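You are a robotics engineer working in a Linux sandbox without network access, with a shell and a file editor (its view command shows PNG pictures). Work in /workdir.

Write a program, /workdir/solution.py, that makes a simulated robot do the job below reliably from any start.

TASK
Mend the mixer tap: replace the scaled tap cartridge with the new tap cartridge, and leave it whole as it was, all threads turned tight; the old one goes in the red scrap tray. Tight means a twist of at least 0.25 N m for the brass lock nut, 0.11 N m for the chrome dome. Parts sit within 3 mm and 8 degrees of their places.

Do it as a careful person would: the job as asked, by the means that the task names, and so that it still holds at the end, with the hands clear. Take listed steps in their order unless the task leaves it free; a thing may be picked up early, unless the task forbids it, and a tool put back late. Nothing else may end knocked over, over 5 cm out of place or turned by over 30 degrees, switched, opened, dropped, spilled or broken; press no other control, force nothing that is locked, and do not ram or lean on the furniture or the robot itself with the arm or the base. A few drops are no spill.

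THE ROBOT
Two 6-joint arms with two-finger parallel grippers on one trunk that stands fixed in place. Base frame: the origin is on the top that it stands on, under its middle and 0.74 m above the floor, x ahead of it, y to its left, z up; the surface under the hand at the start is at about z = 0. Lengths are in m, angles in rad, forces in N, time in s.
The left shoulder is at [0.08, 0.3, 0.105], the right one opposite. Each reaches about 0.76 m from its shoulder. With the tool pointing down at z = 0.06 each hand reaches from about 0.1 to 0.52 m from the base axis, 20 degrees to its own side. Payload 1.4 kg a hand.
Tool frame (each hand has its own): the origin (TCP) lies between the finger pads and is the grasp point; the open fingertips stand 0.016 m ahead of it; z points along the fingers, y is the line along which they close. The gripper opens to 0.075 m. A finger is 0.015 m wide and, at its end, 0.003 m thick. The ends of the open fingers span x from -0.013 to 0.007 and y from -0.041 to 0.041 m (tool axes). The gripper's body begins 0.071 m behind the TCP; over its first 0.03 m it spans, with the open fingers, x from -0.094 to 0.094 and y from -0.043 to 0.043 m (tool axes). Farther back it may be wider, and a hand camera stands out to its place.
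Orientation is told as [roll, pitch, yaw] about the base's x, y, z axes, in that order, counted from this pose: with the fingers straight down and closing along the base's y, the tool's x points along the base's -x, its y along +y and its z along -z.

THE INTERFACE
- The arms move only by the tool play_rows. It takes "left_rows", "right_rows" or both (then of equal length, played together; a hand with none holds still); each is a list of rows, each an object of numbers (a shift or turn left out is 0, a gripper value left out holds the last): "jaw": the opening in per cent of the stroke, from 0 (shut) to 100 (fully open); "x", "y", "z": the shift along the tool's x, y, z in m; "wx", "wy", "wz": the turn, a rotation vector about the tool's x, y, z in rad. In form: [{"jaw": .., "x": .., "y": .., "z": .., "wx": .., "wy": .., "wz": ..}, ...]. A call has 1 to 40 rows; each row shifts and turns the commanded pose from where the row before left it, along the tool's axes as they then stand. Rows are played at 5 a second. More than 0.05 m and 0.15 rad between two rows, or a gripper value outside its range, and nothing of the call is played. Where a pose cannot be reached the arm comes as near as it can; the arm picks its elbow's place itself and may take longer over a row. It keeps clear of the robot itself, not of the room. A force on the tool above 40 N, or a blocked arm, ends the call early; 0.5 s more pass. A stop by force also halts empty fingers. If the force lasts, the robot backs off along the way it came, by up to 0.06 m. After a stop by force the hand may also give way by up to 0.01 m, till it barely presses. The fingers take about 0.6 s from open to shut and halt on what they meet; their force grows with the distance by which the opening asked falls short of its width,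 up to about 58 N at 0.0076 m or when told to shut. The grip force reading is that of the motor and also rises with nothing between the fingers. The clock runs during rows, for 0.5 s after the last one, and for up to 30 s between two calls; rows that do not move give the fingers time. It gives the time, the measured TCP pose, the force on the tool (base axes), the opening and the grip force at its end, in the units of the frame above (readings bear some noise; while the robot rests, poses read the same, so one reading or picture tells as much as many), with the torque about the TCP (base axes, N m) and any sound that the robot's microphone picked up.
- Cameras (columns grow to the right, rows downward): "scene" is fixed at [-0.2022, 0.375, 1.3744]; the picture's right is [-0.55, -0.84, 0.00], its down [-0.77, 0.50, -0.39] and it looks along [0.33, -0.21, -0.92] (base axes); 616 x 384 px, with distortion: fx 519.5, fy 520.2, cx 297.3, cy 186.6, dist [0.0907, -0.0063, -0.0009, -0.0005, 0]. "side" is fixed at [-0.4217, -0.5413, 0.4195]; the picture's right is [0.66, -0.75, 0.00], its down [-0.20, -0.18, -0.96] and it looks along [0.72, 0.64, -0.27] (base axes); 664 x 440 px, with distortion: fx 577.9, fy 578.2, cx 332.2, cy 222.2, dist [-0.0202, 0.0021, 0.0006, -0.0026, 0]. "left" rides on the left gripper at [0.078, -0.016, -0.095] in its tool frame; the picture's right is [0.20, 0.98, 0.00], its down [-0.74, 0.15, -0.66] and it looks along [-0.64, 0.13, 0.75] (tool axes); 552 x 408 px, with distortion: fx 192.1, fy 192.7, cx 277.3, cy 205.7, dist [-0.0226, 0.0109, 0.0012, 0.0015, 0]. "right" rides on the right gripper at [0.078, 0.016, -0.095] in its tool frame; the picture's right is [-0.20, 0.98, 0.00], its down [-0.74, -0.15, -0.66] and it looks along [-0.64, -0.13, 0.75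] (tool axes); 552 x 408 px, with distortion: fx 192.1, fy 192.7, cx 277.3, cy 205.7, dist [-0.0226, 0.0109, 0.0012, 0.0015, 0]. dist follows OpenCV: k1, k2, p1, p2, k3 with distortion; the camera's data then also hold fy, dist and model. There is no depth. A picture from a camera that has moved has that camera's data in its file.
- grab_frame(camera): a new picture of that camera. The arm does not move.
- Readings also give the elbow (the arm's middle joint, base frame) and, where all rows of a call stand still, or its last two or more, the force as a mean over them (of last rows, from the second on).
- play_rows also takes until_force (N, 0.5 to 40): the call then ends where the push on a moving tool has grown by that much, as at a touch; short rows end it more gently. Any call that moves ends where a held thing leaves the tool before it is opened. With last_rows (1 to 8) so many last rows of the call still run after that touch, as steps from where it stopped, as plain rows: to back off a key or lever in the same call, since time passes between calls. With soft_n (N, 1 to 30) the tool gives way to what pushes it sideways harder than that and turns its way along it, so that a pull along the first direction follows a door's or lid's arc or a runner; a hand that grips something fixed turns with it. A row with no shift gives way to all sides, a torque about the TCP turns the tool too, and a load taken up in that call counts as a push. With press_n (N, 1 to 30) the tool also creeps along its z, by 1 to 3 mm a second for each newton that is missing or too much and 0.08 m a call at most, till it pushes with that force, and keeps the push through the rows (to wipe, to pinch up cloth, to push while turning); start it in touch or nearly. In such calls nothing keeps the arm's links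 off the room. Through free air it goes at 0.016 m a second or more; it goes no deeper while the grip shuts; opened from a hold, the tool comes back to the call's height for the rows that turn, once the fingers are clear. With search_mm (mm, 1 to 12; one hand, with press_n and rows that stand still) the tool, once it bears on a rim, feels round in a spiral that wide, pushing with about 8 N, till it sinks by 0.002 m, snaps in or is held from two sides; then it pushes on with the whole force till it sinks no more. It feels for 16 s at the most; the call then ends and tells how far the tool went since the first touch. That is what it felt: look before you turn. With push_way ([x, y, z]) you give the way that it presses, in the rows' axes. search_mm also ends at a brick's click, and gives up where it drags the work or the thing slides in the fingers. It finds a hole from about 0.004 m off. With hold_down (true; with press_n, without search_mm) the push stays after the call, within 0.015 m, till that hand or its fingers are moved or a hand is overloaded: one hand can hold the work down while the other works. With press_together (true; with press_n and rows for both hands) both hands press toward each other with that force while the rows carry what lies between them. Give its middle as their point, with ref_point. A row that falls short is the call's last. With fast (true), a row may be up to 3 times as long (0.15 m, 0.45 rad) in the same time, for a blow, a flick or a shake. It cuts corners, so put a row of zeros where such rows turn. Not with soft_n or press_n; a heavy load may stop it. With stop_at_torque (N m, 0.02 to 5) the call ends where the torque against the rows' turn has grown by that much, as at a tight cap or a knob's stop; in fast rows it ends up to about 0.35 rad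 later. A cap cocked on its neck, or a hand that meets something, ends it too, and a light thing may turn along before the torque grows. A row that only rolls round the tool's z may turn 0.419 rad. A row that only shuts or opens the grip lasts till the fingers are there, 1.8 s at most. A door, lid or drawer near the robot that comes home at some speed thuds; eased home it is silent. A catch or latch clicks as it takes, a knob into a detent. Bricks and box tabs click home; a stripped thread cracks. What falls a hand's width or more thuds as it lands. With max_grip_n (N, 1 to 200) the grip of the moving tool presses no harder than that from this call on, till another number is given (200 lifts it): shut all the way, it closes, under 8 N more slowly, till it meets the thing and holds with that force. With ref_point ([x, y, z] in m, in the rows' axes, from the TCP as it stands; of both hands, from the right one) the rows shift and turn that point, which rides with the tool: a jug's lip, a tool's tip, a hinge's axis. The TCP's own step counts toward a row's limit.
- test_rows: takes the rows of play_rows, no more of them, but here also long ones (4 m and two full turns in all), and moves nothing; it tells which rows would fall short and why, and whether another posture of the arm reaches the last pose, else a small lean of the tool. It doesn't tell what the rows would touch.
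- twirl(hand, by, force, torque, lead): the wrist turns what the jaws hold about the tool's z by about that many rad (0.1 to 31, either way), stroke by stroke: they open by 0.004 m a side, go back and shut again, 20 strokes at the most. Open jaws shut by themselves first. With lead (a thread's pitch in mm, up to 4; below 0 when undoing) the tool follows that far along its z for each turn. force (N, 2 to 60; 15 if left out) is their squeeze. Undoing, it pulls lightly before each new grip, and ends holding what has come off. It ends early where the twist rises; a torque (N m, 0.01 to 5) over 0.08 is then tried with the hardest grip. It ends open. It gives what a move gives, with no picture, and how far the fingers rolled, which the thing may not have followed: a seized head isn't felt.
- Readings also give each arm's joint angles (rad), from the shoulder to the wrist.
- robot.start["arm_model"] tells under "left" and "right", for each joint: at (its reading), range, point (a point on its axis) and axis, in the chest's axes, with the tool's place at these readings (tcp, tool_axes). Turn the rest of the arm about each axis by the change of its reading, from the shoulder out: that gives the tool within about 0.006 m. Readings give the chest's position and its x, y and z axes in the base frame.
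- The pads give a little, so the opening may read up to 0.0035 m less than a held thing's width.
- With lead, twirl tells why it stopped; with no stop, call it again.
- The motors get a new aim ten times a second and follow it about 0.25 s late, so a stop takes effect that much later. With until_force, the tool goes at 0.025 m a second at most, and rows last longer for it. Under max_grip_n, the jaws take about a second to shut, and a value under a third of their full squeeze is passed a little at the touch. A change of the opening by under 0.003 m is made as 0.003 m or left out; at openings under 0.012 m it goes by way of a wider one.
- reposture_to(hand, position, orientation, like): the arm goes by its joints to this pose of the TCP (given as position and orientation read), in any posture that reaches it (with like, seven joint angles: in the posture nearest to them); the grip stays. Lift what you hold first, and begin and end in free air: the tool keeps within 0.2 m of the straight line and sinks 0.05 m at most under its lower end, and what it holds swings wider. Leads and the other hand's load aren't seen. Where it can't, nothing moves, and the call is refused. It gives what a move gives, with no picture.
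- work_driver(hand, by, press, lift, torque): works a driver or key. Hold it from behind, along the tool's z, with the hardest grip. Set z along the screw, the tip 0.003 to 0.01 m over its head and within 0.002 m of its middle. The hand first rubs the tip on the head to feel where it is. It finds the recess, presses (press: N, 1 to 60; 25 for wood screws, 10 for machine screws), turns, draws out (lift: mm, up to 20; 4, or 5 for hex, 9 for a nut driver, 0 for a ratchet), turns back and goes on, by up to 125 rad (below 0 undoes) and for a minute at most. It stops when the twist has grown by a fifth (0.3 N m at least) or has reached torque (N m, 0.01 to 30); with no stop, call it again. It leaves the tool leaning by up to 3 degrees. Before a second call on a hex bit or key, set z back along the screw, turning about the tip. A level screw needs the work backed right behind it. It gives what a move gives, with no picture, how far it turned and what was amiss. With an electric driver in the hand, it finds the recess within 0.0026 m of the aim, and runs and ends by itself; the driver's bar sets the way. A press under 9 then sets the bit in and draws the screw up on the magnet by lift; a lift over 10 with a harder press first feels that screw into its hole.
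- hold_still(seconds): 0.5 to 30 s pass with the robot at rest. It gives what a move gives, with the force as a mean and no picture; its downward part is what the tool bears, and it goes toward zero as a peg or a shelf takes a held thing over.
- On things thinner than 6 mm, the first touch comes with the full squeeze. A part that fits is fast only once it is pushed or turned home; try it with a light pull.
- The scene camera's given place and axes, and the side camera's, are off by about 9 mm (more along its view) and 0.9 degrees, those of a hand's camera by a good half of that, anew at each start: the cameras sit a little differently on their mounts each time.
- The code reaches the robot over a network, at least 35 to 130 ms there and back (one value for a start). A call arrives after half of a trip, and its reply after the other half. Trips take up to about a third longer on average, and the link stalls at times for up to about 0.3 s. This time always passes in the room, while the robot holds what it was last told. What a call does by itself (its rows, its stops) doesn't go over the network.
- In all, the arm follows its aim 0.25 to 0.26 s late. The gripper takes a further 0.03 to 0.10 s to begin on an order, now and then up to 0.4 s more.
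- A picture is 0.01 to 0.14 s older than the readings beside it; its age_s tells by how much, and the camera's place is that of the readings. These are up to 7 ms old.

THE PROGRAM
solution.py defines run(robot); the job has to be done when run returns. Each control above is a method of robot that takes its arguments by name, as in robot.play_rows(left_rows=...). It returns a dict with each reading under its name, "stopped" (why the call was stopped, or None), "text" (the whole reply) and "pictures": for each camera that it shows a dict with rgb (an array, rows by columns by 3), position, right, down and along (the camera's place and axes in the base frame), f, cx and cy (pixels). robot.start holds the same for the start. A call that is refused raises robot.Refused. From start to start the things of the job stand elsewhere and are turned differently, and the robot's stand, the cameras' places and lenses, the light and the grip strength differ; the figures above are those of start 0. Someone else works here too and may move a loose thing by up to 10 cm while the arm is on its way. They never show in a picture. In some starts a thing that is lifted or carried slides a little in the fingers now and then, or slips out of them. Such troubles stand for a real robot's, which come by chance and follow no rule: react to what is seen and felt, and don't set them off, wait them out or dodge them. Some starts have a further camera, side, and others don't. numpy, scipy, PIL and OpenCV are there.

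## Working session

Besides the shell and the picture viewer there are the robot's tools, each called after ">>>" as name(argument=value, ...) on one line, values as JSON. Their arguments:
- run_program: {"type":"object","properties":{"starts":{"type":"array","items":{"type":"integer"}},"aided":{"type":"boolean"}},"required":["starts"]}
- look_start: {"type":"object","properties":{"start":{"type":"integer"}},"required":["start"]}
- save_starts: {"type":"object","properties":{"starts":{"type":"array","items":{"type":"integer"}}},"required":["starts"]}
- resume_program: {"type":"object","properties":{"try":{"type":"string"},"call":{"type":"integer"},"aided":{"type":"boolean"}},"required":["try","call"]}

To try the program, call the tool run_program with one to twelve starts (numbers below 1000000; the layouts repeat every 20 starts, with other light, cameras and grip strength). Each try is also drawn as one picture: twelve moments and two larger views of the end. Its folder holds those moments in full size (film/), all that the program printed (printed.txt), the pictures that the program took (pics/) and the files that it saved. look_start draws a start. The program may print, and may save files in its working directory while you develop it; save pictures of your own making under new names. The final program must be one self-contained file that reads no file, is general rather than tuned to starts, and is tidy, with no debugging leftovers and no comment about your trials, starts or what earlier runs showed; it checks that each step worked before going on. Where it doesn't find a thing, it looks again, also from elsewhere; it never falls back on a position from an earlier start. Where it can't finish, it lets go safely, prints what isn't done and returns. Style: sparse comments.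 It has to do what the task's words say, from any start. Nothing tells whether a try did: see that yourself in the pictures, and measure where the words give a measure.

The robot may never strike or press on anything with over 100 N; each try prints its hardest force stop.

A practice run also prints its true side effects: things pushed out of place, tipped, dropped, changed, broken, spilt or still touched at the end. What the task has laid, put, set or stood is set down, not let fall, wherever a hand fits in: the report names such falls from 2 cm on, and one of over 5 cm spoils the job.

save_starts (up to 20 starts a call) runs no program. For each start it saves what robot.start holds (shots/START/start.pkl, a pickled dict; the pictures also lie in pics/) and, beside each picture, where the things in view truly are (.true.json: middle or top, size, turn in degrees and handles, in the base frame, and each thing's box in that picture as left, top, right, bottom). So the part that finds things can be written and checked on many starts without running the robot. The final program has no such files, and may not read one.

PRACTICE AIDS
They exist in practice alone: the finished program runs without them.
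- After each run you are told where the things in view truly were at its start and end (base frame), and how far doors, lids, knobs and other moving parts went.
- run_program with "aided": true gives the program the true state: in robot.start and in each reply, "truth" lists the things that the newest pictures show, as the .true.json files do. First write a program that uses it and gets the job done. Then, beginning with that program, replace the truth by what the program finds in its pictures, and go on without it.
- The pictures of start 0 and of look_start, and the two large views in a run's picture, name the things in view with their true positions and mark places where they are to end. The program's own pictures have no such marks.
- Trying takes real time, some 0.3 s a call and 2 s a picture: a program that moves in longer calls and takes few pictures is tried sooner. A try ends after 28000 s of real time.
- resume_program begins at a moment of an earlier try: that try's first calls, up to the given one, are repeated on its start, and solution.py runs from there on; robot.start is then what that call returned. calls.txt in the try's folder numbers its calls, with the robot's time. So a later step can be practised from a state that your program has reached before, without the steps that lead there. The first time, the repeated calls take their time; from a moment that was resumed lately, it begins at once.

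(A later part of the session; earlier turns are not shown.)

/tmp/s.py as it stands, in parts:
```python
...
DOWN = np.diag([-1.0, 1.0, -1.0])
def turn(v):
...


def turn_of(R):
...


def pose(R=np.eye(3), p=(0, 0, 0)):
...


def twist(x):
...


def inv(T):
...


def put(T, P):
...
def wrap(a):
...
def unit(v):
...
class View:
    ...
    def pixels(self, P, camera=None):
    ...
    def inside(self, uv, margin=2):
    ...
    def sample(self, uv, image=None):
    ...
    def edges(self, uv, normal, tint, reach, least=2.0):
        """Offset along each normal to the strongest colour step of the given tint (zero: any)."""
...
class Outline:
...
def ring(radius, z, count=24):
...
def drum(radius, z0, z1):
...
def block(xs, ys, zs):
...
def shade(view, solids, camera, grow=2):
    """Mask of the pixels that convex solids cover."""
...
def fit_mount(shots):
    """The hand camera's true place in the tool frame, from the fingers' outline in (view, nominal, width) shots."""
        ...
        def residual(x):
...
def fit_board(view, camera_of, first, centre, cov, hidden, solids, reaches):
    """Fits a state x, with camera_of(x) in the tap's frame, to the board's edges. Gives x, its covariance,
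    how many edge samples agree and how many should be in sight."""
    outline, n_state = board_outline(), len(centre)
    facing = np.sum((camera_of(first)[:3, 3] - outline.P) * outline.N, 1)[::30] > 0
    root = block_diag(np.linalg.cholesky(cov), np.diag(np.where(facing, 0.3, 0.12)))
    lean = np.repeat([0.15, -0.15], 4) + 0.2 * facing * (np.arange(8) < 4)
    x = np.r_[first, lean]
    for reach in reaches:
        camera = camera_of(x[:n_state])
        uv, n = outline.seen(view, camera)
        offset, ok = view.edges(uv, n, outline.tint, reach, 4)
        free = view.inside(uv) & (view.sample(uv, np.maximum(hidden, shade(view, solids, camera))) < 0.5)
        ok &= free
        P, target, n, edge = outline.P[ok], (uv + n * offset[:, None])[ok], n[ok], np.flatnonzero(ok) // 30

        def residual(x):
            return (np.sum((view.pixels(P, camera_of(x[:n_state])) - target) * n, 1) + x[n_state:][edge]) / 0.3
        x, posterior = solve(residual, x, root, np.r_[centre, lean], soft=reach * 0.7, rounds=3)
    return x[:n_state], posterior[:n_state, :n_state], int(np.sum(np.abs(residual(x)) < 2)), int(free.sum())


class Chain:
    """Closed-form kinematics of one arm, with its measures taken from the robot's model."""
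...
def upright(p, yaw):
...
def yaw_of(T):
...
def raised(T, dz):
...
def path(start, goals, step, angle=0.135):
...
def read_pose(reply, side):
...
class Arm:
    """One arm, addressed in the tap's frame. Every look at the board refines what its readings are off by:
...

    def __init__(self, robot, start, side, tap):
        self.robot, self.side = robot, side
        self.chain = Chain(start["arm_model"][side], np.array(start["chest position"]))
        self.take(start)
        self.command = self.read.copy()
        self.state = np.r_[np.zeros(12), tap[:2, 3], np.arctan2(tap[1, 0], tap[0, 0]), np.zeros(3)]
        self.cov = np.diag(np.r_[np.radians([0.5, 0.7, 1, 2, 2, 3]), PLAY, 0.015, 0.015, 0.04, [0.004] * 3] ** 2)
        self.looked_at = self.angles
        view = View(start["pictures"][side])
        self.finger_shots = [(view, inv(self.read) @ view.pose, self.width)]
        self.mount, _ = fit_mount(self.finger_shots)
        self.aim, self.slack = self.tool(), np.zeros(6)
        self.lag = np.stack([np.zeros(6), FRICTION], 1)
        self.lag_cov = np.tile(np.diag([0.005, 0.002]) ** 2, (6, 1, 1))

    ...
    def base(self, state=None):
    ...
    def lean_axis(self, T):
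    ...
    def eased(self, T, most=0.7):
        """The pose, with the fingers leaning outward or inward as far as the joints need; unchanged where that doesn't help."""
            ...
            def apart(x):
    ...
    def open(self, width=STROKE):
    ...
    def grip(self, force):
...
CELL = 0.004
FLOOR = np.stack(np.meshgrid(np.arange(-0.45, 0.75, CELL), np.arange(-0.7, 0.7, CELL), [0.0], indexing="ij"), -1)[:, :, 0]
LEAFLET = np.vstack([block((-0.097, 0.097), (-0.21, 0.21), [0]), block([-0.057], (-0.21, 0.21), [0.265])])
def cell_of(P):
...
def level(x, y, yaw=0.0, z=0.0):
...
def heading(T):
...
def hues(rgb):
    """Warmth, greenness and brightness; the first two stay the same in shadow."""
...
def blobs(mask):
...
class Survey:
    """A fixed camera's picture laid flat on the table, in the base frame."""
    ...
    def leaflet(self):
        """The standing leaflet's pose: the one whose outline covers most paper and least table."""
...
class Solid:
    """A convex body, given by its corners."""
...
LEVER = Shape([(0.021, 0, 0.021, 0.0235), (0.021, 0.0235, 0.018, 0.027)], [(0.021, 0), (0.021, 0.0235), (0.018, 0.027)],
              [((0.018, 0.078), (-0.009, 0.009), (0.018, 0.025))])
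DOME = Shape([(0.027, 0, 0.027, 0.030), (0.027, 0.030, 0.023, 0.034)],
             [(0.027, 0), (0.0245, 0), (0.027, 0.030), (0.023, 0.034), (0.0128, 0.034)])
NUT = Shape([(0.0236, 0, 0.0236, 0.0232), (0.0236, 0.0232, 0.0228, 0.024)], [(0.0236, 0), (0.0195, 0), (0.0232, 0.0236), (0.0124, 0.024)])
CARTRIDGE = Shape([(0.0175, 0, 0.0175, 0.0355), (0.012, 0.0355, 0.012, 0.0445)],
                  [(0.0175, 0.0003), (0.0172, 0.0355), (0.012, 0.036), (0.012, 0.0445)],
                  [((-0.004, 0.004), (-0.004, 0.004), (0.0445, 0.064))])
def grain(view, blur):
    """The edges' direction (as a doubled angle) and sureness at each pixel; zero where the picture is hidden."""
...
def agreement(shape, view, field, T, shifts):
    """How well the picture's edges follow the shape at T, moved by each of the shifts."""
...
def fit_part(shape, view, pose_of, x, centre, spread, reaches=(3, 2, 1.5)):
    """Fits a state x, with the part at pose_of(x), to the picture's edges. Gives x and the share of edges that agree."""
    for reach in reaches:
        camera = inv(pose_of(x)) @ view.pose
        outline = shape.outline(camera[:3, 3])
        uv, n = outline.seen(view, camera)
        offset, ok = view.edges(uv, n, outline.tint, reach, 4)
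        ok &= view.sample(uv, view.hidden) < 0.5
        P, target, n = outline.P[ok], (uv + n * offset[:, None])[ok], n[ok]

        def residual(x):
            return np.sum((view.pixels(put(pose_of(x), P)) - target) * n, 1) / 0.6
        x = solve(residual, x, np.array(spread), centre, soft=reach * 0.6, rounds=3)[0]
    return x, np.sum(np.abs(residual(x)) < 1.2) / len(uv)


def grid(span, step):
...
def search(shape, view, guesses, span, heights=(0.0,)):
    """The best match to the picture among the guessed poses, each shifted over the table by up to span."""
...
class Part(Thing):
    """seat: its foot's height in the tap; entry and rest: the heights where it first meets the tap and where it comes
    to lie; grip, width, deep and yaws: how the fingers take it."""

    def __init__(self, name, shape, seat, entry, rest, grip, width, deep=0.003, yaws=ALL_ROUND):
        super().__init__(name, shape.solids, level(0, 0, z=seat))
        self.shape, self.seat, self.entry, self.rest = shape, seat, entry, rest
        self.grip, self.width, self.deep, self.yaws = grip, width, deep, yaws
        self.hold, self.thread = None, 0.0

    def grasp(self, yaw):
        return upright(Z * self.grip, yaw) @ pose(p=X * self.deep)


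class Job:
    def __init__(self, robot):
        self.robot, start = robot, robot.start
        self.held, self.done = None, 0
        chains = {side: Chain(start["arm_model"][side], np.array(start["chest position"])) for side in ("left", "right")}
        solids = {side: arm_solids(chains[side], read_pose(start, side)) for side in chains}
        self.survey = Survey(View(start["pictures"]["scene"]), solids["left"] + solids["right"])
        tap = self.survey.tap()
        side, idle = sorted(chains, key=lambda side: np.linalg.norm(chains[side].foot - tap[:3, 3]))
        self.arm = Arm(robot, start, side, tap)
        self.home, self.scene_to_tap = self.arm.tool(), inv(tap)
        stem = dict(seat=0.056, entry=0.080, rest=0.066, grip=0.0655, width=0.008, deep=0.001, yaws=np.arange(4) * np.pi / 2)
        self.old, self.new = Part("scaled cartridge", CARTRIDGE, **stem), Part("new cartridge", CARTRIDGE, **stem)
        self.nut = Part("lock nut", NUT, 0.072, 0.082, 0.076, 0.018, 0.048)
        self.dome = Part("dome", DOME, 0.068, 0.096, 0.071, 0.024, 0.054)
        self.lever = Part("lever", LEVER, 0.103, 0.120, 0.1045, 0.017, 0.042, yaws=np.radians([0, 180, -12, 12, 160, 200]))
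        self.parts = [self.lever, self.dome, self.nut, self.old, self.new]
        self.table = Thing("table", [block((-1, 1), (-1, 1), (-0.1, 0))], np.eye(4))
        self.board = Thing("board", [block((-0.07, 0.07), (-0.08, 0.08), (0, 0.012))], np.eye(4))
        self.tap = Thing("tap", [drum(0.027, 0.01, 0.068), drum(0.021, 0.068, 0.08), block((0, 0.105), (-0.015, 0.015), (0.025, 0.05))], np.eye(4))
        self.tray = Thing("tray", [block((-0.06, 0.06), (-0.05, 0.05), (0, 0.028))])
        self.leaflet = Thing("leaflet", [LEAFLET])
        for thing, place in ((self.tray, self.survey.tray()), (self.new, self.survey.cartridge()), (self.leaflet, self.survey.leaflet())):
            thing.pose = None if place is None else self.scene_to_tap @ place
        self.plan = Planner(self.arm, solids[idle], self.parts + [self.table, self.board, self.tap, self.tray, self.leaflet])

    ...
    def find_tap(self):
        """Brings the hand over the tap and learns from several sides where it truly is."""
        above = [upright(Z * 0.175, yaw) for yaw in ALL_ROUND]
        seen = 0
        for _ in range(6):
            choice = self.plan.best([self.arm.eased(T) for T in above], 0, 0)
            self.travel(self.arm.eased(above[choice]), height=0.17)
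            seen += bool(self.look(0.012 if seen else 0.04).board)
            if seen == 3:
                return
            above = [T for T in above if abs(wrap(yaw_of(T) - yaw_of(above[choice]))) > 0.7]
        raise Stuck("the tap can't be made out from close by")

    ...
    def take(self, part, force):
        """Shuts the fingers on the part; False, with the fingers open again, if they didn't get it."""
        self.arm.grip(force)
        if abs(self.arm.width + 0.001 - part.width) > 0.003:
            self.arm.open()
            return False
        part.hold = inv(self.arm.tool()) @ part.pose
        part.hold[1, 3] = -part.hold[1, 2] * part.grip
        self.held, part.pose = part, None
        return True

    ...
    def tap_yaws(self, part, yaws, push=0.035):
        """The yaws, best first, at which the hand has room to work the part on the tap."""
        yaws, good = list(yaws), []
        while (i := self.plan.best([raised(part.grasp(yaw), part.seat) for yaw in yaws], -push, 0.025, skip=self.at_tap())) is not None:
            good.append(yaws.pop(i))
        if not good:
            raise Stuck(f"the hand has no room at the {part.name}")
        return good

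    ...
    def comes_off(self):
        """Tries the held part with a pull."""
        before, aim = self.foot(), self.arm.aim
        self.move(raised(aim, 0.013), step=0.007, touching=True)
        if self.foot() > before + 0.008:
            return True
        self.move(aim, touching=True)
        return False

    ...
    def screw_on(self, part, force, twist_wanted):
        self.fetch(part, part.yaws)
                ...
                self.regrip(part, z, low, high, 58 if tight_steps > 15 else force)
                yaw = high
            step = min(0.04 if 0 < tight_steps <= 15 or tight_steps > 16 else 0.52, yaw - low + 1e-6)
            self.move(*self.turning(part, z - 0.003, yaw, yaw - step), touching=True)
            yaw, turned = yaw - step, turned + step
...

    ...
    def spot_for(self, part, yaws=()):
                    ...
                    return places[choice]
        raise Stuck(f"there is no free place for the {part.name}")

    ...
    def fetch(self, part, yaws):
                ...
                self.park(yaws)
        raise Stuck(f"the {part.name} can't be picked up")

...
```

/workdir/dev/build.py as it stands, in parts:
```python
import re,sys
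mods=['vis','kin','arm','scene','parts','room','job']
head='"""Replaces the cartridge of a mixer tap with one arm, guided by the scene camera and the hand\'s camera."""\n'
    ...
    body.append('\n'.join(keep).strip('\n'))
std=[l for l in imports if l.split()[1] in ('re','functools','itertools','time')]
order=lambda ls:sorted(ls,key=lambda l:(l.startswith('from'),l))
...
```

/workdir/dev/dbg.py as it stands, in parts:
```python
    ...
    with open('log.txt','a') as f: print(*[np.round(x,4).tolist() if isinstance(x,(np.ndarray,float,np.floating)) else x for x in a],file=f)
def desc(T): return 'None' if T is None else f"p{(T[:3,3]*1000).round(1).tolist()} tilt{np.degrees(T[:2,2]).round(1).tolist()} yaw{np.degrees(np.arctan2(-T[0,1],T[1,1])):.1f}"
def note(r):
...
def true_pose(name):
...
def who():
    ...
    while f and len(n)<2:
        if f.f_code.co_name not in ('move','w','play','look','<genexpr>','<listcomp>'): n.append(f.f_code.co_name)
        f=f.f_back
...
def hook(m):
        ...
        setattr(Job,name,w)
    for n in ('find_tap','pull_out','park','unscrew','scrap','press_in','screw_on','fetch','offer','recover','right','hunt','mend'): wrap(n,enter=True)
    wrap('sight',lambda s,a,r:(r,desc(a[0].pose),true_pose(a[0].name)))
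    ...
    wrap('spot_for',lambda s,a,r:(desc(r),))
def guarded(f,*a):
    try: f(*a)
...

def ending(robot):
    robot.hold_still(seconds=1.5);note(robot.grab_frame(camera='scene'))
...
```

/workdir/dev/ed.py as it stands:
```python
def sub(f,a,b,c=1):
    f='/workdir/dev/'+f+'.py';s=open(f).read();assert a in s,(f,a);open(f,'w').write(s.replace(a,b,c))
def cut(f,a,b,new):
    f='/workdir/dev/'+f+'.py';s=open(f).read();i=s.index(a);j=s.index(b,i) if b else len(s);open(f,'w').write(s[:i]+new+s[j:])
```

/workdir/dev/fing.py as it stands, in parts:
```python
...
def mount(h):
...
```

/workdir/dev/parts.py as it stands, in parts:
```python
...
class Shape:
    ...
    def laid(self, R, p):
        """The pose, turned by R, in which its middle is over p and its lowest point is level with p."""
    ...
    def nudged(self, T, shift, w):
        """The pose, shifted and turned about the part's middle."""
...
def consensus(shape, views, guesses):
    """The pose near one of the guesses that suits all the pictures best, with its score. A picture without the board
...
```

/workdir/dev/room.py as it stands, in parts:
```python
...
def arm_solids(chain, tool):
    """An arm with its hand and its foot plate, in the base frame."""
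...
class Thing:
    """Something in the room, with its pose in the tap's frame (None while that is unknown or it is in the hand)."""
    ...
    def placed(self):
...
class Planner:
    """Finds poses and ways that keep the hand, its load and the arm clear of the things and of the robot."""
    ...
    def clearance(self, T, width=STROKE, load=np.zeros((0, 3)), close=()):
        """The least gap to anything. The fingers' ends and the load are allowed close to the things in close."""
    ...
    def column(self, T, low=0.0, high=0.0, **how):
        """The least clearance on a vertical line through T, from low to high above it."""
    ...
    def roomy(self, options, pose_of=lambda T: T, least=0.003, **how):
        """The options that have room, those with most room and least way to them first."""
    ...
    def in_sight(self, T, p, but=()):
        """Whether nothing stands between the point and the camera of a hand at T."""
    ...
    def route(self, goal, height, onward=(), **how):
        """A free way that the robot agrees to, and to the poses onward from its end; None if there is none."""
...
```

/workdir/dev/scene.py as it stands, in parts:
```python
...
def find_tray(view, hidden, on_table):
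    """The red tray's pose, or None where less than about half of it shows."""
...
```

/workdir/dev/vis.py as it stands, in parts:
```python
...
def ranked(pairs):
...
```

```bash
cd /workdir; cat > dev/bench.py <<'E'
from room import *
from typing import NamedTuple


class Stuck(Exception):
    """The job can't go on."""


class Setback(Exception):
    """The step has to be taken again."""


class Grasp(NamedTuple):
    """The pads' middle meets the part at height, and lies ahead of the TCP. Flat faces line up with the pads."""
    height: float
    ahead: float
    width: float
    flat: bool = False
    yaw: float = 0.0
    lean: float = 0.0

    def at(self, T, floor=0.0):
        p, s = put(T, Z * self.height), np.sin(self.lean)
        p[2] = max(p[2], floor + 0.0015 + (0.016 - self.ahead) * np.cos(self.lean) + 0.006 * abs(s) - 0.003 * s)
        return upright(p, heading(T) + self.yaw) @ pose(turn(Y * self.lean)) @ pose(p=(0.001 if self.flat else 0.003, 0, -self.ahead))

    def turned(self, *degrees):
        return [self._replace(yaw=yaw) for yaw in np.radians(degrees)]

    @property
    def opening(self):
        return self.width + 0.026


def tilt_of(T):
    return np.arccos(np.clip(T[2, 2], -1, 1))


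class Part(Thing):
    """seat: its foot's height in the tap; entry and rest: the heights where it first meets the tap and where it comes
    to lie. fitting: groups of grasps that serve at the tap; standing and lying: those that take it from the table."""

    def __init__(self, name, shape, seat, entry, rest, fitting, standing, lying, warmth=(-9, 9)):
        super().__init__(name, shape.solids, level(0, 0, z=seat))
        self.shape, self.seat, self.entry, self.rest, self.warmth = shape, seat, entry, rest, warmth
        self.fitting, self.standing, self.lying = fitting, standing, lying
        self.fast, self.lost_near, self.grasp, self.hold = True, None, None, None
        self.thread = self.turned = 0.0

    def reach(self, grasp, T=None):
        T = self.pose if T is None else T
        return grasp.at(T, put(T, self.shape.skin)[:, 2].min())

    def grasps(self, T):
        """Every way to take it as it lies at T, with the angle between its axis and the hand's; the smallest first."""
        options = [grasp._replace(lean=lean) for grasp in (self.standing if abs(T[2, 2]) > 0.88 else self.lying) for lean in grid(0.88, 0.11)]
        angles = [np.arccos(np.clip(-grasp.at(T)[:3, 2] @ T[:3, 2], -1, 1)) + 0.2 * abs(grasp.lean) * grasp.flat for grasp in options]
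        return sorted(zip(angles, options))

    def middle(self):
        return put(self.pose, self.shape.middle)


def tap_parts():
    def round_part(name, shape, heights, grasp, *warmth):
        every = grasp.turned(*range(0, 360, 15))
        return Part(name, shape, *heights, [every], every, grasp.turned(90, 270), *warmth)

    def cartridge(name, warmth):
        stem, body = Grasp(0.057, 0.0085, 0.008, True), Grasp(0.023, 0.006, 0.0365)
        return Part(name, CARTRIDGE, 0.056, 0.080, 0.066, [stem.turned(0, 90, 180, 270)],
                    body.turned(*range(0, 360, 15)), body.turned(90, 270), warmth)
    hub, faces = Grasp(0.012, 0.005, 0.042), Grasp(0.0135, 0.012, 0.027, True)
    lever = Part("lever", LEVER, 0.103, 0.120, 0.1045, [hub.turned(0, -9, 9, -18, 18), hub.turned(180, 165, 195, 150, 210)],
                 hub.turned(-18, 0, 18, 150, 165, 195, 210), faces.turned(0, 180))
    return [lever, round_part("dome", DOME, (0.068, 0.096, 0.071), Grasp(0.018, 0.006, 0.054)),
            round_part("lock nut", NUT, (0.072, 0.082, 0.076), Grasp(0.012, 0.006, 0.048), (0.1, 9)),
            cartridge("scaled cartridge", (-0.2, 9)), cartridge("new cartridge", (-9, -0.2))]


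def tray_solids():
    walls = [block((s * 0.056, s * 0.06), (-0.05, 0.05), (0, 0.028)) for s in (-1, 1)]
    return walls + [block((-0.06, 0.06), (s * 0.046, s * 0.05), (0, 0.028)) for s in (-1, 1)]


class Bench:
    """What is known of the things on the table, in the tap's frame, and how the hand's camera finds them."""

    def __init__(self, robot):
        self.robot, self.held, reply = robot, None, robot.start
        chains = {side: Chain(reply["arm_model"][side], np.array(reply["chest position"])) for side in ("left", "right")}
        reply, solids, tap = self.first_look(chains)
        side, idle = sorted(chains, key=lambda side: np.linalg.norm(chains[side].foot - tap[:3, 3]))
        self.arm = Arm(robot, reply, side, chains[side], tap)
        self.home, self.to_scene = self.arm.tool(), tap
        self.lever, self.dome, self.nut, self.old, self.new = self.parts = tap_parts()
        self.table = Thing("table", [block((-1, 1), (-1, 1), (-0.1, 0))], np.eye(4))
        self.board = Thing("board", [block((-0.07, 0.07), (-0.08, 0.08), (0, 0.008)), block((-0.055, 0.055), (-0.055, 0.055), (0, 0.012))], np.eye(4))
        self.tap = Thing("tap", [drum(0.027, 0.01, 0.068), drum(0.021, 0.068, 0.08), block((0, 0.105), (-0.015, 0.015), (0.025, 0.05))], np.eye(4))
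        self.tray, self.leaflet = Thing("tray", tray_solids()), Thing("leaflet", [LEAFLET])
        tray = find_tray(self.survey.view, self.survey.hidden, lambda P: self.survey.top[cell_of(P)])
        for thing, place in ((self.tray, tray), (self.new, self.survey.cartridge()), (self.leaflet, self.survey.leaflet())):
            thing.pose = None if place is None else inv(tap) @ place
        self.new.fast, self.new.lost_near = False, np.zeros(3) if self.new.pose is None else None
        self.plan = Planner(self.arm, solids[idle], self.parts + [self.table, self.board, self.tap, self.tray, self.leaflet])

    def first_look(self, chains):
        """Finds the tap in a fixed camera's picture, if need be with the hands raised and drawn aside."""
        reply = self.robot.start
        for _ in range(3):
            solids = {side: arm_solids(chains[side], read_pose(reply, side)) for side in chains}
            for name in {"scene", "side"} & set(self.robot.start["pictures"]) and [n for n in ("scene", "side") if n in self.robot.start["pictures"]]:
                shown = reply if reply is self.robot.start else self.robot.grab_frame(camera=name)
                self.survey = Survey(View(shown["pictures"][name]), solids["left"] + solids["right"])
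                if (tap := self.survey.tap()) is not None:
                    return reply, solids, tap
            reply = self.robot.play_rows(left_rows=[{"y": 0.02, "z": -0.005}] * 2, right_rows=[{"y": -0.02, "z": -0.005}] * 2)
        raise Stuck("the tap isn't in sight")

    def on_table(self, P):
        return self.survey.top[cell_of(put(self.to_scene, P))]

    def floor_at(self, p):
        for z in (0.012, 0.008):
            if self.board.gap(np.array([[p[0], p[1], z - 0.001]])) < 0:
                return z
        return 0.004 * (self.tray.pose is not None and np.all(np.abs(put(inv(self.tray.pose), p)[:2]) < (0.06, 0.05)))

    def at_tap(self):
        return [self.tap] + [part for part in self.parts if part.pose is not None and np.hypot(*part.middle()[:2]) < 0.025]

    def top(self, things=None):
        return max(P[:, 2].max() for thing in things or self.at_tap() for P in thing.placed())

    def solids(self, *but):
        robot = [P for thing in self.plan.robot + [self.plan.foot] for P in thing.solids]
        things = [P for thing in self.parts + [self.tap, self.tray, self.leaflet] if thing not in but for P in thing.placed()]
        return things + [put(self.arm.base(), P) for P in robot]

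    def load(self):
        return put(self.held.hold, self.held.shape.skin) if self.held else np.zeros((0, 3))

    def lose(self, part, near):
        """Till it is found, a part that went missing over the tap is taken to be perched on top of it."""
        part.pose, part.lost_near = None, near
        if np.hypot(*near[:2]) < 0.06 and near[2] > 0.06:
            part.pose = level(0, 0, z=self.top())

    def check_grip(self):
        if self.held and self.arm.width < 0.003:
            part, self.held = self.held, None
            self.lose(part, self.arm.tool()[:3, 3])
            raise Setback(f"the {part.name} slipped out of the fingers")

    def move(self, *goals, **how):
        done = self.arm.move(*map(self.arm.eased, goals), **how)
        self.check_grip()
        return done

    def settle(self, goal, within):
        self.arm.settle(self.arm.eased(goal), within)
        self.check_grip()

    def travel(self, goal, hover=0.0, height=0.0):
        """Moves by a free way to the goal, or to hover above it; False where there is none."""
        above = self.arm.eased(raised(goal, hover))
        height = max(height, 0.07 + np.linalg.norm(self.load()[:, 1:], axis=1).max(initial=0.016))
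        for _ in range(3):
            way = self.plan.route(above, height, [goal] * (hover > 0), width=self.arm.width, load=self.load())
            if way is None:
                break
            if self.move(*way, step=0.025):
                return True
        return False

    def look(self, span=0.0):
        load = [put(self.held.hold, P) for P in self.held.solids] if self.held else []
        return self.arm.look(self.solids(), load, span)

    def face(self, p, but=(), suits=lambda direction: True):
        """Moves the camera to where it sees the point well, from a direction that suits; gives that, or None."""
        arm, tries = self.arm, 0
        height = max(0.105 + 0.04 * bool(self.held), p[2] + 0.08)
        for back, aside in ((0.1, 0), (0.1, 0.5), (0.06, 0), (0.15, 0), (0.1, 1), (0.16, 0.7), (0.22, 0.8)):
            poses = [(direction, arm.eased(upright(p * [1, 1, 0] - turn(Z * direction)[:, 0] * back + Z * height, direction + s)
                                           @ pose(p=-arm.mount[:3, 3] * [1, 1, 0]), 0.5))
                     for direction in filter(suits, ALL_ROUND) for s in {-aside, aside}]
            poses = [pair for pair in poses if self.plan.in_sight(pair[1], p, [*but, self.board, self.table])]
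            for direction, T in self.plan.roomy(poses, lambda pair: pair[1], least=0.01)[:2]:
                if self.travel(T, height=height):
                    return direction
                if (tries := tries + 1) == 4:
                    return None

    def walk_round(self, p, but, count):
        """Faces the point from up to count different sides, one after the other."""
        sides = []
        for gap in (1.1, 0.5):
            while len(sides) < count:
                side = self.face(p, but, lambda direction: all(abs(wrap(direction - side)) > gap for side in sides))
                if side is None:
                    break
                sides.append(side)
                yield side

    def find_tap(self):
        """Learns from several sides where the tap truly is, and what the arm's readings are off by."""
        seen = 0
        for _ in self.walk_round(Z * 0.1, self.at_tap(), 7):
            seen += bool(self.look(0.012 if seen else 0.04).board)
            if seen == 3:
                return
        if seen < 2:
            raise Stuck("the tap can't be made out from close by")

    def lookouts(self, near, *but):
        """Pictures that together show the table, from near a place outward, each with the places that it shows."""
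        cells = put(inv(self.to_scene), FLOOR[::10, ::10][self.survey.top[::10, ::10]])
        cells = np.array([p + Z * (self.floor_at(p) + 0.018) for p in cells if np.linalg.norm(p - self.arm.foot()) < 0.68])
        cells = cells[np.all([Solid(P).gap(cells) > 0.008 for P in self.solids(self.tray, *but)], 0)]
        left = np.ones(len(cells), bool)
        for _ in range(40):
            if not left.any():
                return
            target = min(cells[left], key=lambda p: np.linalg.norm((p - near)[:2]))
            faced = self.face(target, but) is not None
            left &= np.linalg.norm(cells - target, axis=1) > (0.01 if faced else 0.07)
            if faced:
                view = self.look()
                view.hidden = np.maximum(view.hidden, shade(view, self.solids(self.tray, *but), view.pose, 3))
                uv = view.pixels(cells)
                shown = view.inside(uv, 12) & (np.linalg.norm((cells - view.pose[:3, 3])[:, :2], axis=1) < 0.27)
                covered = view.sample(uv, cv2.blur(view.hidden, (25, 25)))
                left &= ~shown | (covered > 0.1)
                yield view, cells[shown & (covered < 0.9)]

    def sight(self, part, view, span, turn_spread=0.15):
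        """Looks for the part within span of where it was, lying as it did; True if it is there."""
        shape = part.shape
        turns = grid(0.52, 0.26) if shape is CARTRIDGE and turn_spread > 0.1 and tilt_of(part.pose) < 0.5 else [0]
        score, T = search(shape, view, [shape.nudged(part.pose, 0, Z * yaw) for yaw in turns], span, (-0.003, 0, 0.003), 2)[0]
        self.score = score  #DEV
        if score < 0.33 or not self.tinted_like(part, view, T):
            return False
        was = np.r_[0, 0, part.pose[2, 3] - T[2, 3], wrap(heading(part.pose) - heading(T)) * (turn_spread < 0.1)]
        x = fit_part(shape, view, lambda x: shape.nudged(T, x[:3], Z * x[3]), np.zeros(4), was, (0.005, 0.005, 0.0012, turn_spread))
        part.pose = shape.nudged(T, x[:3], Z * x[3])
        return True

    def tinted_like(self, part, view, T):
        eye = put(inv(T), view.pose[:3, 3])
        wall = unit(eye * [1, 1, 0]) * 0.85 * part.shape.radius + part.shape.middle * np.linspace(0.3, 1.9, 9)[:, None]
        return part.warmth[0] < np.median(hues(view.sample(view.pixels(put(T, wall))))[:, 0]) < part.warmth[1]

    def study(self, part, guesses, span, least):
        """Looks from several sides whether the part lies in one of the guessed ways, give or take span."""
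        shape, views, found = part.shape, [], []
        p = np.mean([put(T, shape.middle) for T in guesses], 0)
        for _ in self.walk_round(np.minimum(p, [9, 9, 0.1]), [part] + self.at_tap() * int(p[2] > 0.06), 3):
            views.append(self.look())
            found += [T for _, T in search(shape, views[-1], guesses, span, keep=12)]
            score, T = consensus(shape, views, found)
            self.score = score, T  #DEV
            if score < least - 0.04 * (3 - len(views)):
                return False
        if not views or np.mean([self.tinted_like(part, view, T) for view in views]) < 0.3:
            return False
        part.pose, part.lost_near = T, None
        return True

    def hunt(self, part):
        """Looks for a lost part: on the tap if it fell there, then all over the table."""
        shape, wrong = part.shape, []
        tilts = [np.zeros(3), *ring(0.17, 0, 6)]
        perches = [shape.nudged(level(0, 0, yaw, z), 0, w) for z in np.arange(part.seat, part.pose[2, 3] + 0.003, 0.004)
                   for yaw in shape.headings for w in tilts] if part.pose is not None else []

        def rests(p):
            return [shape.laid(R, np.r_[p[:2], self.floor_at(p)]) for R in shape.rests]
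        self.arm.open()
        if perches and self.study(part, perches, 0.008, 0.5):
            return
        for view, cells in self.lookouts(part.lost_near, part):
            busy = cv2.blur(np.linalg.norm(grain(view, 1.5), axis=2), (41, 41))
            suspects = ranked(search(shape, view, rests(p), 0.022, keep=2)[0] for p in cells[view.sample(view.pixels(cells), busy) > 0.05])
            self.suspects = suspects  #DEV
            for score, T in suspects[:4]:
                p = put(T, shape.middle)
                if score > 0.4 and self.tinted_like(part, view, T) and all(np.linalg.norm(p - q) > 0.02 or score > s + 0.1 for s, q in wrong):
                    if self.study(part, rests(p), 0.022, 0.42):
                        return
                    wrong.append((score, p))
        if not (perches and self.study(part, perches, 0.008, 0.38)):
            raise Stuck(f"the {part.name} is nowhere to be seen")

    def locate(self, part):
        if part.lost_near is None:
            self.arm.open()
            if self.face(np.minimum(part.middle(), [9, 9, 0.1]), [part] + self.at_tap() * (part in self.at_tap())) is not None:
                if self.sight(part, self.look(), 0.008 if part in self.at_tap() else 0.025):
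                    return
            self.lose(part, part.middle())
        self.hunt(part)

    def find_rib(self, part):
        """Turns the standing cartridge's pose so that its x points to the rib, which shows only from the side."""
        for quarter in (0, 1, 2, 3):
            along = heading(part.pose) + quarter * np.pi / 2
            if self.face(part.middle(), [part], lambda direction: abs(np.sin(direction - along)) < 0.14 * (1 + quarter // 2)) is None:
                continue
            view = self.look()
            if not self.sight(part, view, 0.012):
                return False
            sides = [T for T in (part.pose @ level(0, 0, yaw) for yaw in ALL_ROUND[::6]) if abs(np.sin(heading(T) - along)) > 0.7]
            warmth, shares = hues(view.smooth)[..., 0], []
            for T in sides:
                body, rib, beyond = (np.median(view.sample(view.pixels(put(T, block([r], [0], np.linspace(0.006, 0.026, 8)))), warmth))
                                     for r in (0.014, 0.0192, 0.025))
                shares.append((beyond - rib) / max(beyond - body, 0.1))
            self.shares = shares  #DEV
            if max(shares) > 0.5 and max(shares) - min(shares) > 0.3:
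                part.pose = sides[np.argmax(shares)]
                return True
        return False

    def sight_tray(self, view):
        load = [put(self.arm.tool() @ self.held.hold, P) for P in self.held.solids]
        return find_tray(view, np.maximum(view.hidden, shade(view, self.solids(self.tray) + load, view.pose)), self.on_table)

    def check_hold(self):
        """Measures how the part lies between the pads now; True if that is still square enough to fit it."""
        view, part, tool = self.look(), self.held, self.arm.tool()

        def hold(x):
            return pose(turn(Y * x[2]), (x[0], 0, x[1] + part.grasp.ahead)) @ pose(p=-Z * part.grasp.ahead) @ part.hold @ level(0, 0, x[3])
        shifts, tries = block(grid(0.008, 0.001), [0], grid(0.012, 0.001)), []
        for pitch in grid(0.56, 0.07):
            score = agreement(part.shape, view, grain(view, 0.5), tool @ hold([0, 0, pitch, 0]), shifts @ tool[:3, :3].T)
            score -= 4 * np.linalg.norm(shifts, axis=1) + 0.2 * abs(pitch)
            tries.append((score.max(), np.r_[shifts[score.argmax(), ::2], pitch, 0]))
        score, x = ranked(tries)[0]
        self.score = score  #DEV
        if score > 0.2:
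            part.hold = hold(fit_part(part.shape, view, lambda x: tool @ hold(x), x, x, (0.002, 0.001, 0.02, 0.05 if part is self.lever else 1e-4)))
        return score > 0.2 and part.hold[2, 2] < -np.cos(0.11) and abs(self.arm.width - part.grasp.width) < 0.004
E
cat > dev/hands.py <<'E'
from bench import *


class Handling(Bench):
    """Taking parts up, wherever and however they lie, and setting them down."""

    def foot(self, T=None):
        """The height of the held part's lowest point, with the hand at T or where it is."""
        return put(self.arm.tool() if T is None else T, self.load())[:, 2].min()

    def lowered(self, T, z):
        return raised(T, z - self.foot(T))

    def sink(self, T, lowest):
        """Lowers the hand straight down from T till the held part bears on something; gives its foot's height."""
        for _ in range(12):
            before = self.foot()
            self.move(self.lowered(T, max(before - 0.009, lowest)), step=0.004, touching=True)
            if before - self.foot() < 0.002:
                break
        return self.foot()

    def take(self, part, grasp, force):
        """Shuts the fingers on the part; False, with the fingers open again, if they didn't get it."""
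        self.arm.grip(force)
        if abs(self.arm.width + 0.001 - grasp.width) > 0.003:
            self.arm.open(grasp.opening)
            return False
        meant = part.reach(grasp)
        off = inv(self.arm.tool()) @ meant
        off = twist(np.r_[off[:3, 3] * [1, 0, 1], turn_of(off[:3, :3]) * [0, 1, not grasp.flat]])
        hold = off @ inv(meant) @ part.pose
        if abs(hold[1, 2]) < 0.7:
            hold = pose(turn(np.cross(Y, hold[:3, 2]) * hold[1, 2])) @ hold
        hold[1, 3] = -hold[1, 2] * grasp.height
        self.held, part.grasp, part.hold, part.pose = part, grasp, hold, None
        return True

    def let_go(self, place=None):
        part, self.held, tool = self.held, None, self.arm.tool()
        part.pose = tool @ part.hold if place is None else place
        self.arm.open(self.arm.width + (0.008 if abs(tool[2, 1]) > 0.5 else 0.02))
        return part

    def withdraw(self, part):
        back = self.arm.tool() @ pose(p=-Z * 0.025)
        self.move(back, raised(back, max(0, self.top([part]) + 0.028 - back[2, 3])))

    def comes_off(self):
        """Tries the held part with a pull."""
        before, aim = self.foot(), self.arm.aim
        self.move(self.lowered(aim, before + 0.014), step=0.007, touching=True)
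        self.held.fast = self.foot() < before + 0.008
        if self.held.fast:
            self.move(aim, touching=True)
        return not self.held.fast

    def lift_off(self):
        place = self.arm.tool() @ self.held.hold
        self.move(self.lowered(pose(p=-place[:3, 3]) @ self.arm.tool(), max(self.top() + 0.01, self.foot())), step=0.008)

    def spots(self):
        """Free places on the table: near the tap, but with room all round, first."""
        P = put(inv(self.to_scene), FLOOR[::4, ::4].reshape(-1, 3))
        room, inland = (cv2.distanceTransform(np.uint8(mask), cv2.DIST_L2, 5)[::4, ::4].ravel() * CELL
                        for mask in (self.survey.table, self.survey.top))

        def nearer(distance, p):
            return np.maximum(0, distance - np.linalg.norm((P - p)[:, :2], axis=1))
        crowded = sum(nearer(0.11, thing.pose[:3, 3]) for thing in self.parts + [self.tray] if thing.pose is not None and thing not in self.at_tap())
        out = np.abs(np.linalg.norm((P - self.arm.foot())[:, :2], axis=1) - 0.28)
        cost = (np.linalg.norm(P, axis=1) + 3 * crowded + 2 * nearer(0.19, self.arm.base()[:3, 3])
                + 2 * np.maximum(0, [0.12 - inland, 0.05 - room, out - 0.08]).sum(0))
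        usable = np.flatnonzero((room > 0.035) & (inland > 0.06) & (out < 0.16))
        return P[usable[np.argsort(cost[usable])]]

    def leans(self):
        """Turns of the hand, best first, from which the held part comes to stand, or else to lie; each with the turn
        that would set it down flat."""
        part = self.held
        axis, tilt = unit(np.cross(Z, part.hold[:3, 2])), np.pi - tilt_of(part.hold)
        topples = np.arctan2(part.shape.radius, 1.25 * part.shape.middle[2])
        for rest, spare in ((0, topples - 0.22), (np.pi / 2, 0.28), (np.pi, 0.28)):
            for short in np.arange(0, min(spare, abs(tilt - rest) + 0.01), 0.09):
                if (lean := abs(tilt - rest) - short) < (0.97 if abs(axis[0]) > 0.7 else 0.85):
                    yield turn(axis * np.sign(tilt - rest) * lean), turn(axis * (tilt - rest))

    def parkings(self, wanted):
        """Hand poses that set the held part down where it can be taken up again, each with the part's pose after."""
        part, spots = self.held, self.spots()
        how = dict(high=0.04, close=[self.table], width=part.grasp.opening)

        def serves(T):
            angles, grasps = zip(*part.grasps(T))
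            useful = sum(wanted, []) if tilt_of(T) < 0.5 else [g for a, g in zip(angles, grasps) if a < angles[0] + 0.25][::-1]
            return not useful or any(self.plan.column(part.reach(g, T), **how) > 0.004 for g in useful)
        for some in (spots[:24:2], spots[24:240:6]):
            for lean, flat in self.leans():
                for p in some:
                    options = []
                    for yaw in ALL_ROUND[::2]:
                        held, after = (part.shape.laid(turn(Z * yaw) @ DOWN @ R @ part.hold[:3, :3], p) for R in (lean, flat))
                        T = held @ inv(part.hold)
                        if self.on_table(put(after, part.shape.skin)).all() and self.plan.clearance(raised(T, 0.01), **how_close(how, self.load())) > 0.011:
                            options.append((T, after))
                    yield from islice((pair for pair in self.plan.roomy(options, lambda pair: pair[0], load=self.load(), **how) if serves(pair[1])), 1)

    def set_down(self, T, floor):
        """Lowers the held part from above T onto the floor and lets go."""
        self.check_hold()
        z = self.sink(T, floor - 0.02)
        self.move(self.lowered(T, z - 0.001), touching=True)
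        self.withdraw(self.let_go())

    def park(self, wanted=()):
        part = self.held
        for T, after in islice(self.parkings(wanted), 8):
            if self.travel(T, 0.018):
                self.set_down(T, 0)
                if tilt_of(part.pose) > 0.25:
                    self.lose(part, part.middle())
                else:
                    part.pose = level(*part.pose[:2, 3], heading(part.pose))
                return
        raise Stuck(f"there is no free place for the {part.name}")

    def approach(self, part, wanted, failed):
        """Brings the open fingers above the part, in the most useful grasp that has room, and gives that."""
        grasps = [grasp for _, grasp in part.grasps(part.pose)]
        if not wanted:
            grasps.sort(key=lambda grasp: abs(grasp.lean))
        size = len(grasps) // 17
        close = [part, self.table] + [self.board] * (self.floor_at(part.middle()) > 0.005) + self.at_tap() * (part in self.at_tap())
        for group in [*wanted * int(tilt_of(part.pose) < 0.5), *(grasps[i:i + size] for i in range(0, len(grasps), size))]:
            group = [g for g in group if all(np.linalg.norm((part.reach(g) - T) * [1, 1, 1, 20]) > 0.3 for T in failed)]
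            if not group:
                continue
            top = self.top(self.at_tap() if part in self.at_tap() else [part])
            hover = max(0.03, top + 0.03 - part.reach(group[0])[2, 3])
            group = self.plan.roomy(group, part.reach, high=hover, close=close, width=group[0].opening)
            for grasp in sorted(group, key=lambda g: not self.plan.in_sight(part.reach(g), part.middle(), close))[:3]:
                self.arm.open(grasp.opening)
                if self.travel(part.reach(grasp), hover):
                    return grasp, hover
        raise Stuck(f"the hand has no room at the {part.name}")

    def pick(self, part, grasp, hover):
        """Goes down on the part by sight, takes it and lifts it; False if that fails."""
        on_tap = part in self.at_tap()
        for rise, within in ((hover, 0.003), (0, 0.001)):
            for n in range(4):
                if (n or rise) and not self.sight(part, self.look(), 0.008, 0.02 if grasp.flat else 0.08):
                    self.withdraw(part)
                    return False
                goal = raised(part.reach(grasp), rise)
                if apart(self.arm.tool(), goal) < within:
                    break
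                self.settle(goal, 0.9 * within)
        if apart(self.arm.tool(), goal) > 0.003 or not self.take(part, grasp, 45):
            self.withdraw(part)
            return False
        if not on_tap:
            self.move(raised(self.arm.tool(), 0.02))
        elif self.comes_off():
            self.lift_off()
        else:
            self.withdraw(self.let_go(level(0, 0, z=np.clip(self.foot(), part.seat, part.rest))))
            raise Setback(f"the {part.name} is fast on the tap")
        return True

    def fetch(self, part, wanted=()):
        """Takes the part up, if wanted upright and in one of those grasps; sets it down and regrips as that needs."""
        failed = []
        for _ in range(12):
            self.locate(part)
            keyed = part is not self.new or tilt_of(part.pose) < 0.3 and part not in self.at_tap() and self.find_rib(part)
            grasp, hover = self.approach(part, wanted, failed)
            if not self.pick(part, grasp, hover):
                failed.append(part.reach(grasp))
                self.lose(part, part.middle())
            elif self.check_hold() and keyed and any(grasp in group for group in wanted) or not wanted:
                return
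            else:
                self.park(wanted)
        raise Stuck(f"the {part.name} can't be picked up")
E
cat > dev/job.py <<'E'
from hands import *

LEAD = 0.0015 / (2 * np.pi)
PECKS = [(0, 0, 0), (0, 0, 0), (1, 0, 0), (-1, 0, 0), (0, 0, 1), (0, 0, -1), (0, 1, 0), (0, -1, 0), (2, 0, 0), (-2, 0, 0)]


class Job(Handling):
    def centre(self, goal, within):
        """Comes to rest at the goal, going by the board in the hand's pictures."""
        for _ in range(4):
            self.look()
            if apart(self.arm.tool(), goal) < within:
                break
            self.settle(goal, 0.8 * within)

    def fitting_grasps(self, part):
        """Those of the part's groups of grasps with which the hand has room to work it on the tap."""
        how = dict(low=-0.03, high=0.025, close=self.at_tap() + [self.board], width=part.fitting[0][0].opening)
        for play, least in ((0.1, 0.008), (0.05, 0.003), (0, 0.001)):
            groups = part.fitting
            for yaw in sorted({-play, play, 0}, key=abs, reverse=True):
                groups = [self.plan.roomy(group, lambda grasp: grasp.at(level(0, 0, yaw, part.seat)), least, **how) for group in groups]
            if any(groups):
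                return groups
        raise Stuck(f"the hand has no room at the {part.name}")

    def sweep(self, part):
        """The widest range of yaw through which the hand can turn the part."""
        grasp, foot = part.fitting[0][0], self.arm.foot()
        yaws = np.arctan2(-foot[1], -foot[0]) + grid(2.4, 0.06)
        free = [self.plan.column(grasp.at(level(0, 0, yaw, part.seat)), -0.006, 0.02, close=self.at_tap()) > 0.004 for yaw in yaws]
        runs = blobs(np.array([free]))
        if not runs or runs[0].sum() < 10:
            raise Stuck(f"the hand has no room to turn the {part.name}")
        return yaws[runs[0][0]][[1, -2]]

    def grip_on_tap(self, part, grasp, force):
        for _ in range(3):
            self.centre(part.reach(grasp), 0.001)
            if self.take(part, grasp, force):
                return
        self.withdraw(part)
        part.fast = False
        self.lose(part, part.middle())
        raise Setback(f"the fingers don't get the {part.name}")

    def come_down(self, part, grasps, force):
        """Takes hold of a part that sits on the tap, in the first of the grasps that there is a way to."""
        for grasp in grasps:
            self.arm.open(grasp.opening)
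            if self.travel(part.reach(grasp), self.top() + 0.028 - part.reach(grasp)[2, 3]):
                self.centre(self.arm.aim, 0.0025)
                self.move(part.reach(grasp), step=0.01)
                return self.grip_on_tap(part, grasp, force)
        raise Stuck(f"the arm finds no way to the {part.name}")

    def on_axis(self, yaw, z, x=0.0, y=0.0):
        """The hand's pose, at that yaw, that holds the part upright at height z over the tap."""
        return level(x, y, yaw - yaw_of(inv(self.held.hold)), z) @ inv(self.held.hold)

    def wind(self, start, end, z):
        self.move(*(self.on_axis(yaw, z) for yaw in np.linspace(start, end, 2 + int(abs(end - start) / 0.131))[1:]), touching=True)

    def regrip(self, start, end, z, force):
        """Lets go, turns the hand back from start to end and takes the part anew."""
        part = self.let_go(level(0, 0, z=z))
        grasps = part.fitting[0][0].turned(*np.degrees(np.linspace(start, end, 2 + int(abs(end - start) / 0.131))))
        self.move(*map(part.reach, grasps[1:]))
        self.grip_on_tap(part, grasps[-1], force)

    def unscrew(self, part):
        low, high = self.sweep(part)
        self.come_down(part, part.fitting[0][0].turned(*np.degrees(np.linspace(low, high, 6)[:-1])), 58)
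        part.thread = 0.0
        while part.thread < 45:
            stroke = high - part.grasp.yaw
            z = min(part.seat + (part.thread + stroke) * LEAD, part.rest)
            self.wind(part.grasp.yaw, high, z + 0.002)
            if part.thread > np.pi and self.comes_off():
                return self.lift_off()
            part.thread += stroke
            self.regrip(high, low, z, 45)
        raise Stuck(f"the {part.name} doesn't come off")

    def pull_out(self, part):
        self.come_down(part, sum(self.fitting_grasps(part), []), 45)
        goal = self.arm.aim
        for _ in range(3):
            for pull in np.arange(0.012, 0.055, 0.007):
                self.move(raised(goal, pull), step=0.006, touching=True)
                if self.foot() > part.rest + 0.006:
                    part.fast = False
                    return self.lift_off()
            self.move(goal, touching=True)
            self.grip_on_tap(self.let_go(level(0, 0, z=part.seat)), part.grasp, 58)
        raise Stuck(f"the {part.name} doesn't come off")

    def scrap(self):
        """Sets the held part down in the tray."""
        part, near = self.held, np.zeros(3)
        for _ in range(5):
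            if self.tray.pose is None:
                trays = (self.sight_tray(view) for view, _ in self.lookouts(near))
                self.tray.pose = next((T for T in trays if T is not None), None)
                if self.tray.pose is None:
                    raise Stuck("the tray is nowhere to be seen")
            near, goal = self.tray.pose[:3, 3], self.over_tray()
            self.tray.pose = self.sight_tray(self.look())
            if self.tray.pose is not None and np.linalg.norm(self.tray.pose[:3, 3] - near) < 0.015:
                return self.set_down(pose(p=self.tray.pose[:3, 3] - near) @ goal, 0.004)
        raise Stuck(f"the {part.name} can't be brought over the tray")

    def over_tray(self):
        part, middle = self.held, self.tray.pose[:3, 3] + Z * 0.004
        for lean in (0, 0.1, -0.1, 0.2, -0.2, 0.3, 0.4, 0.5, 0.6, 0.7, 0.8):
            leaning = turn(self.arm.lean_axis(self.tray.pose) * lean)
            goals = [part.shape.laid(leaning @ turn(Z * yaw) @ DOWN @ part.hold[:3, :3], middle) @ inv(part.hold) for yaw in ALL_ROUND]
            for goal in self.plan.roomy(goals, high=0.04, close=[self.table], load=self.load(), width=part.grasp.opening)[:2]:
                if self.travel(goal, 0.04):
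                    return goal
        raise Stuck("the tray is out of reach")

    def take_off(self, part):
        if part.fast:
            (self.unscrew if part in (self.dome, self.nut) else self.pull_out)(part)
        elif part is self.old or part in self.at_tap():
            self.fetch(part)
        if self.held is self.old:
            self.scrap()
        elif self.held:
            self.park()

    def offer(self, yaws):
        """Carries the held part over the tap, at one of the hand's yaws, and feels for the place where it sinks in."""
        part = self.held
        yaw = next((yaw for yaw in yaws if self.travel(self.on_axis(yaw, self.top()), 0.014)), None)
        if yaw is None:
            raise Setback(f"the arm finds no way to the tap with the {part.name}")
        for n, peck in enumerate(PECKS):
            if n % 3 < 2 and not self.check_hold():
                break
            x, y, _ = self.arm.tool()[:3, :2] @ peck[:2] * 0.0014
            above = self.on_axis(yaw + 0.06 * peck[2] * (part.shape is not NUT is not DOME), part.entry + 0.004, x, y)
            if not n:
                self.settle(self.lowered(above, self.foot()), 0.0015)
            self.move(above, step=0.006)
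            self.centre(above, 0.0006)
            if self.sink(above, part.rest - 0.008) < part.rest + min(0.006, (part.entry - part.rest) / 2):
                return above
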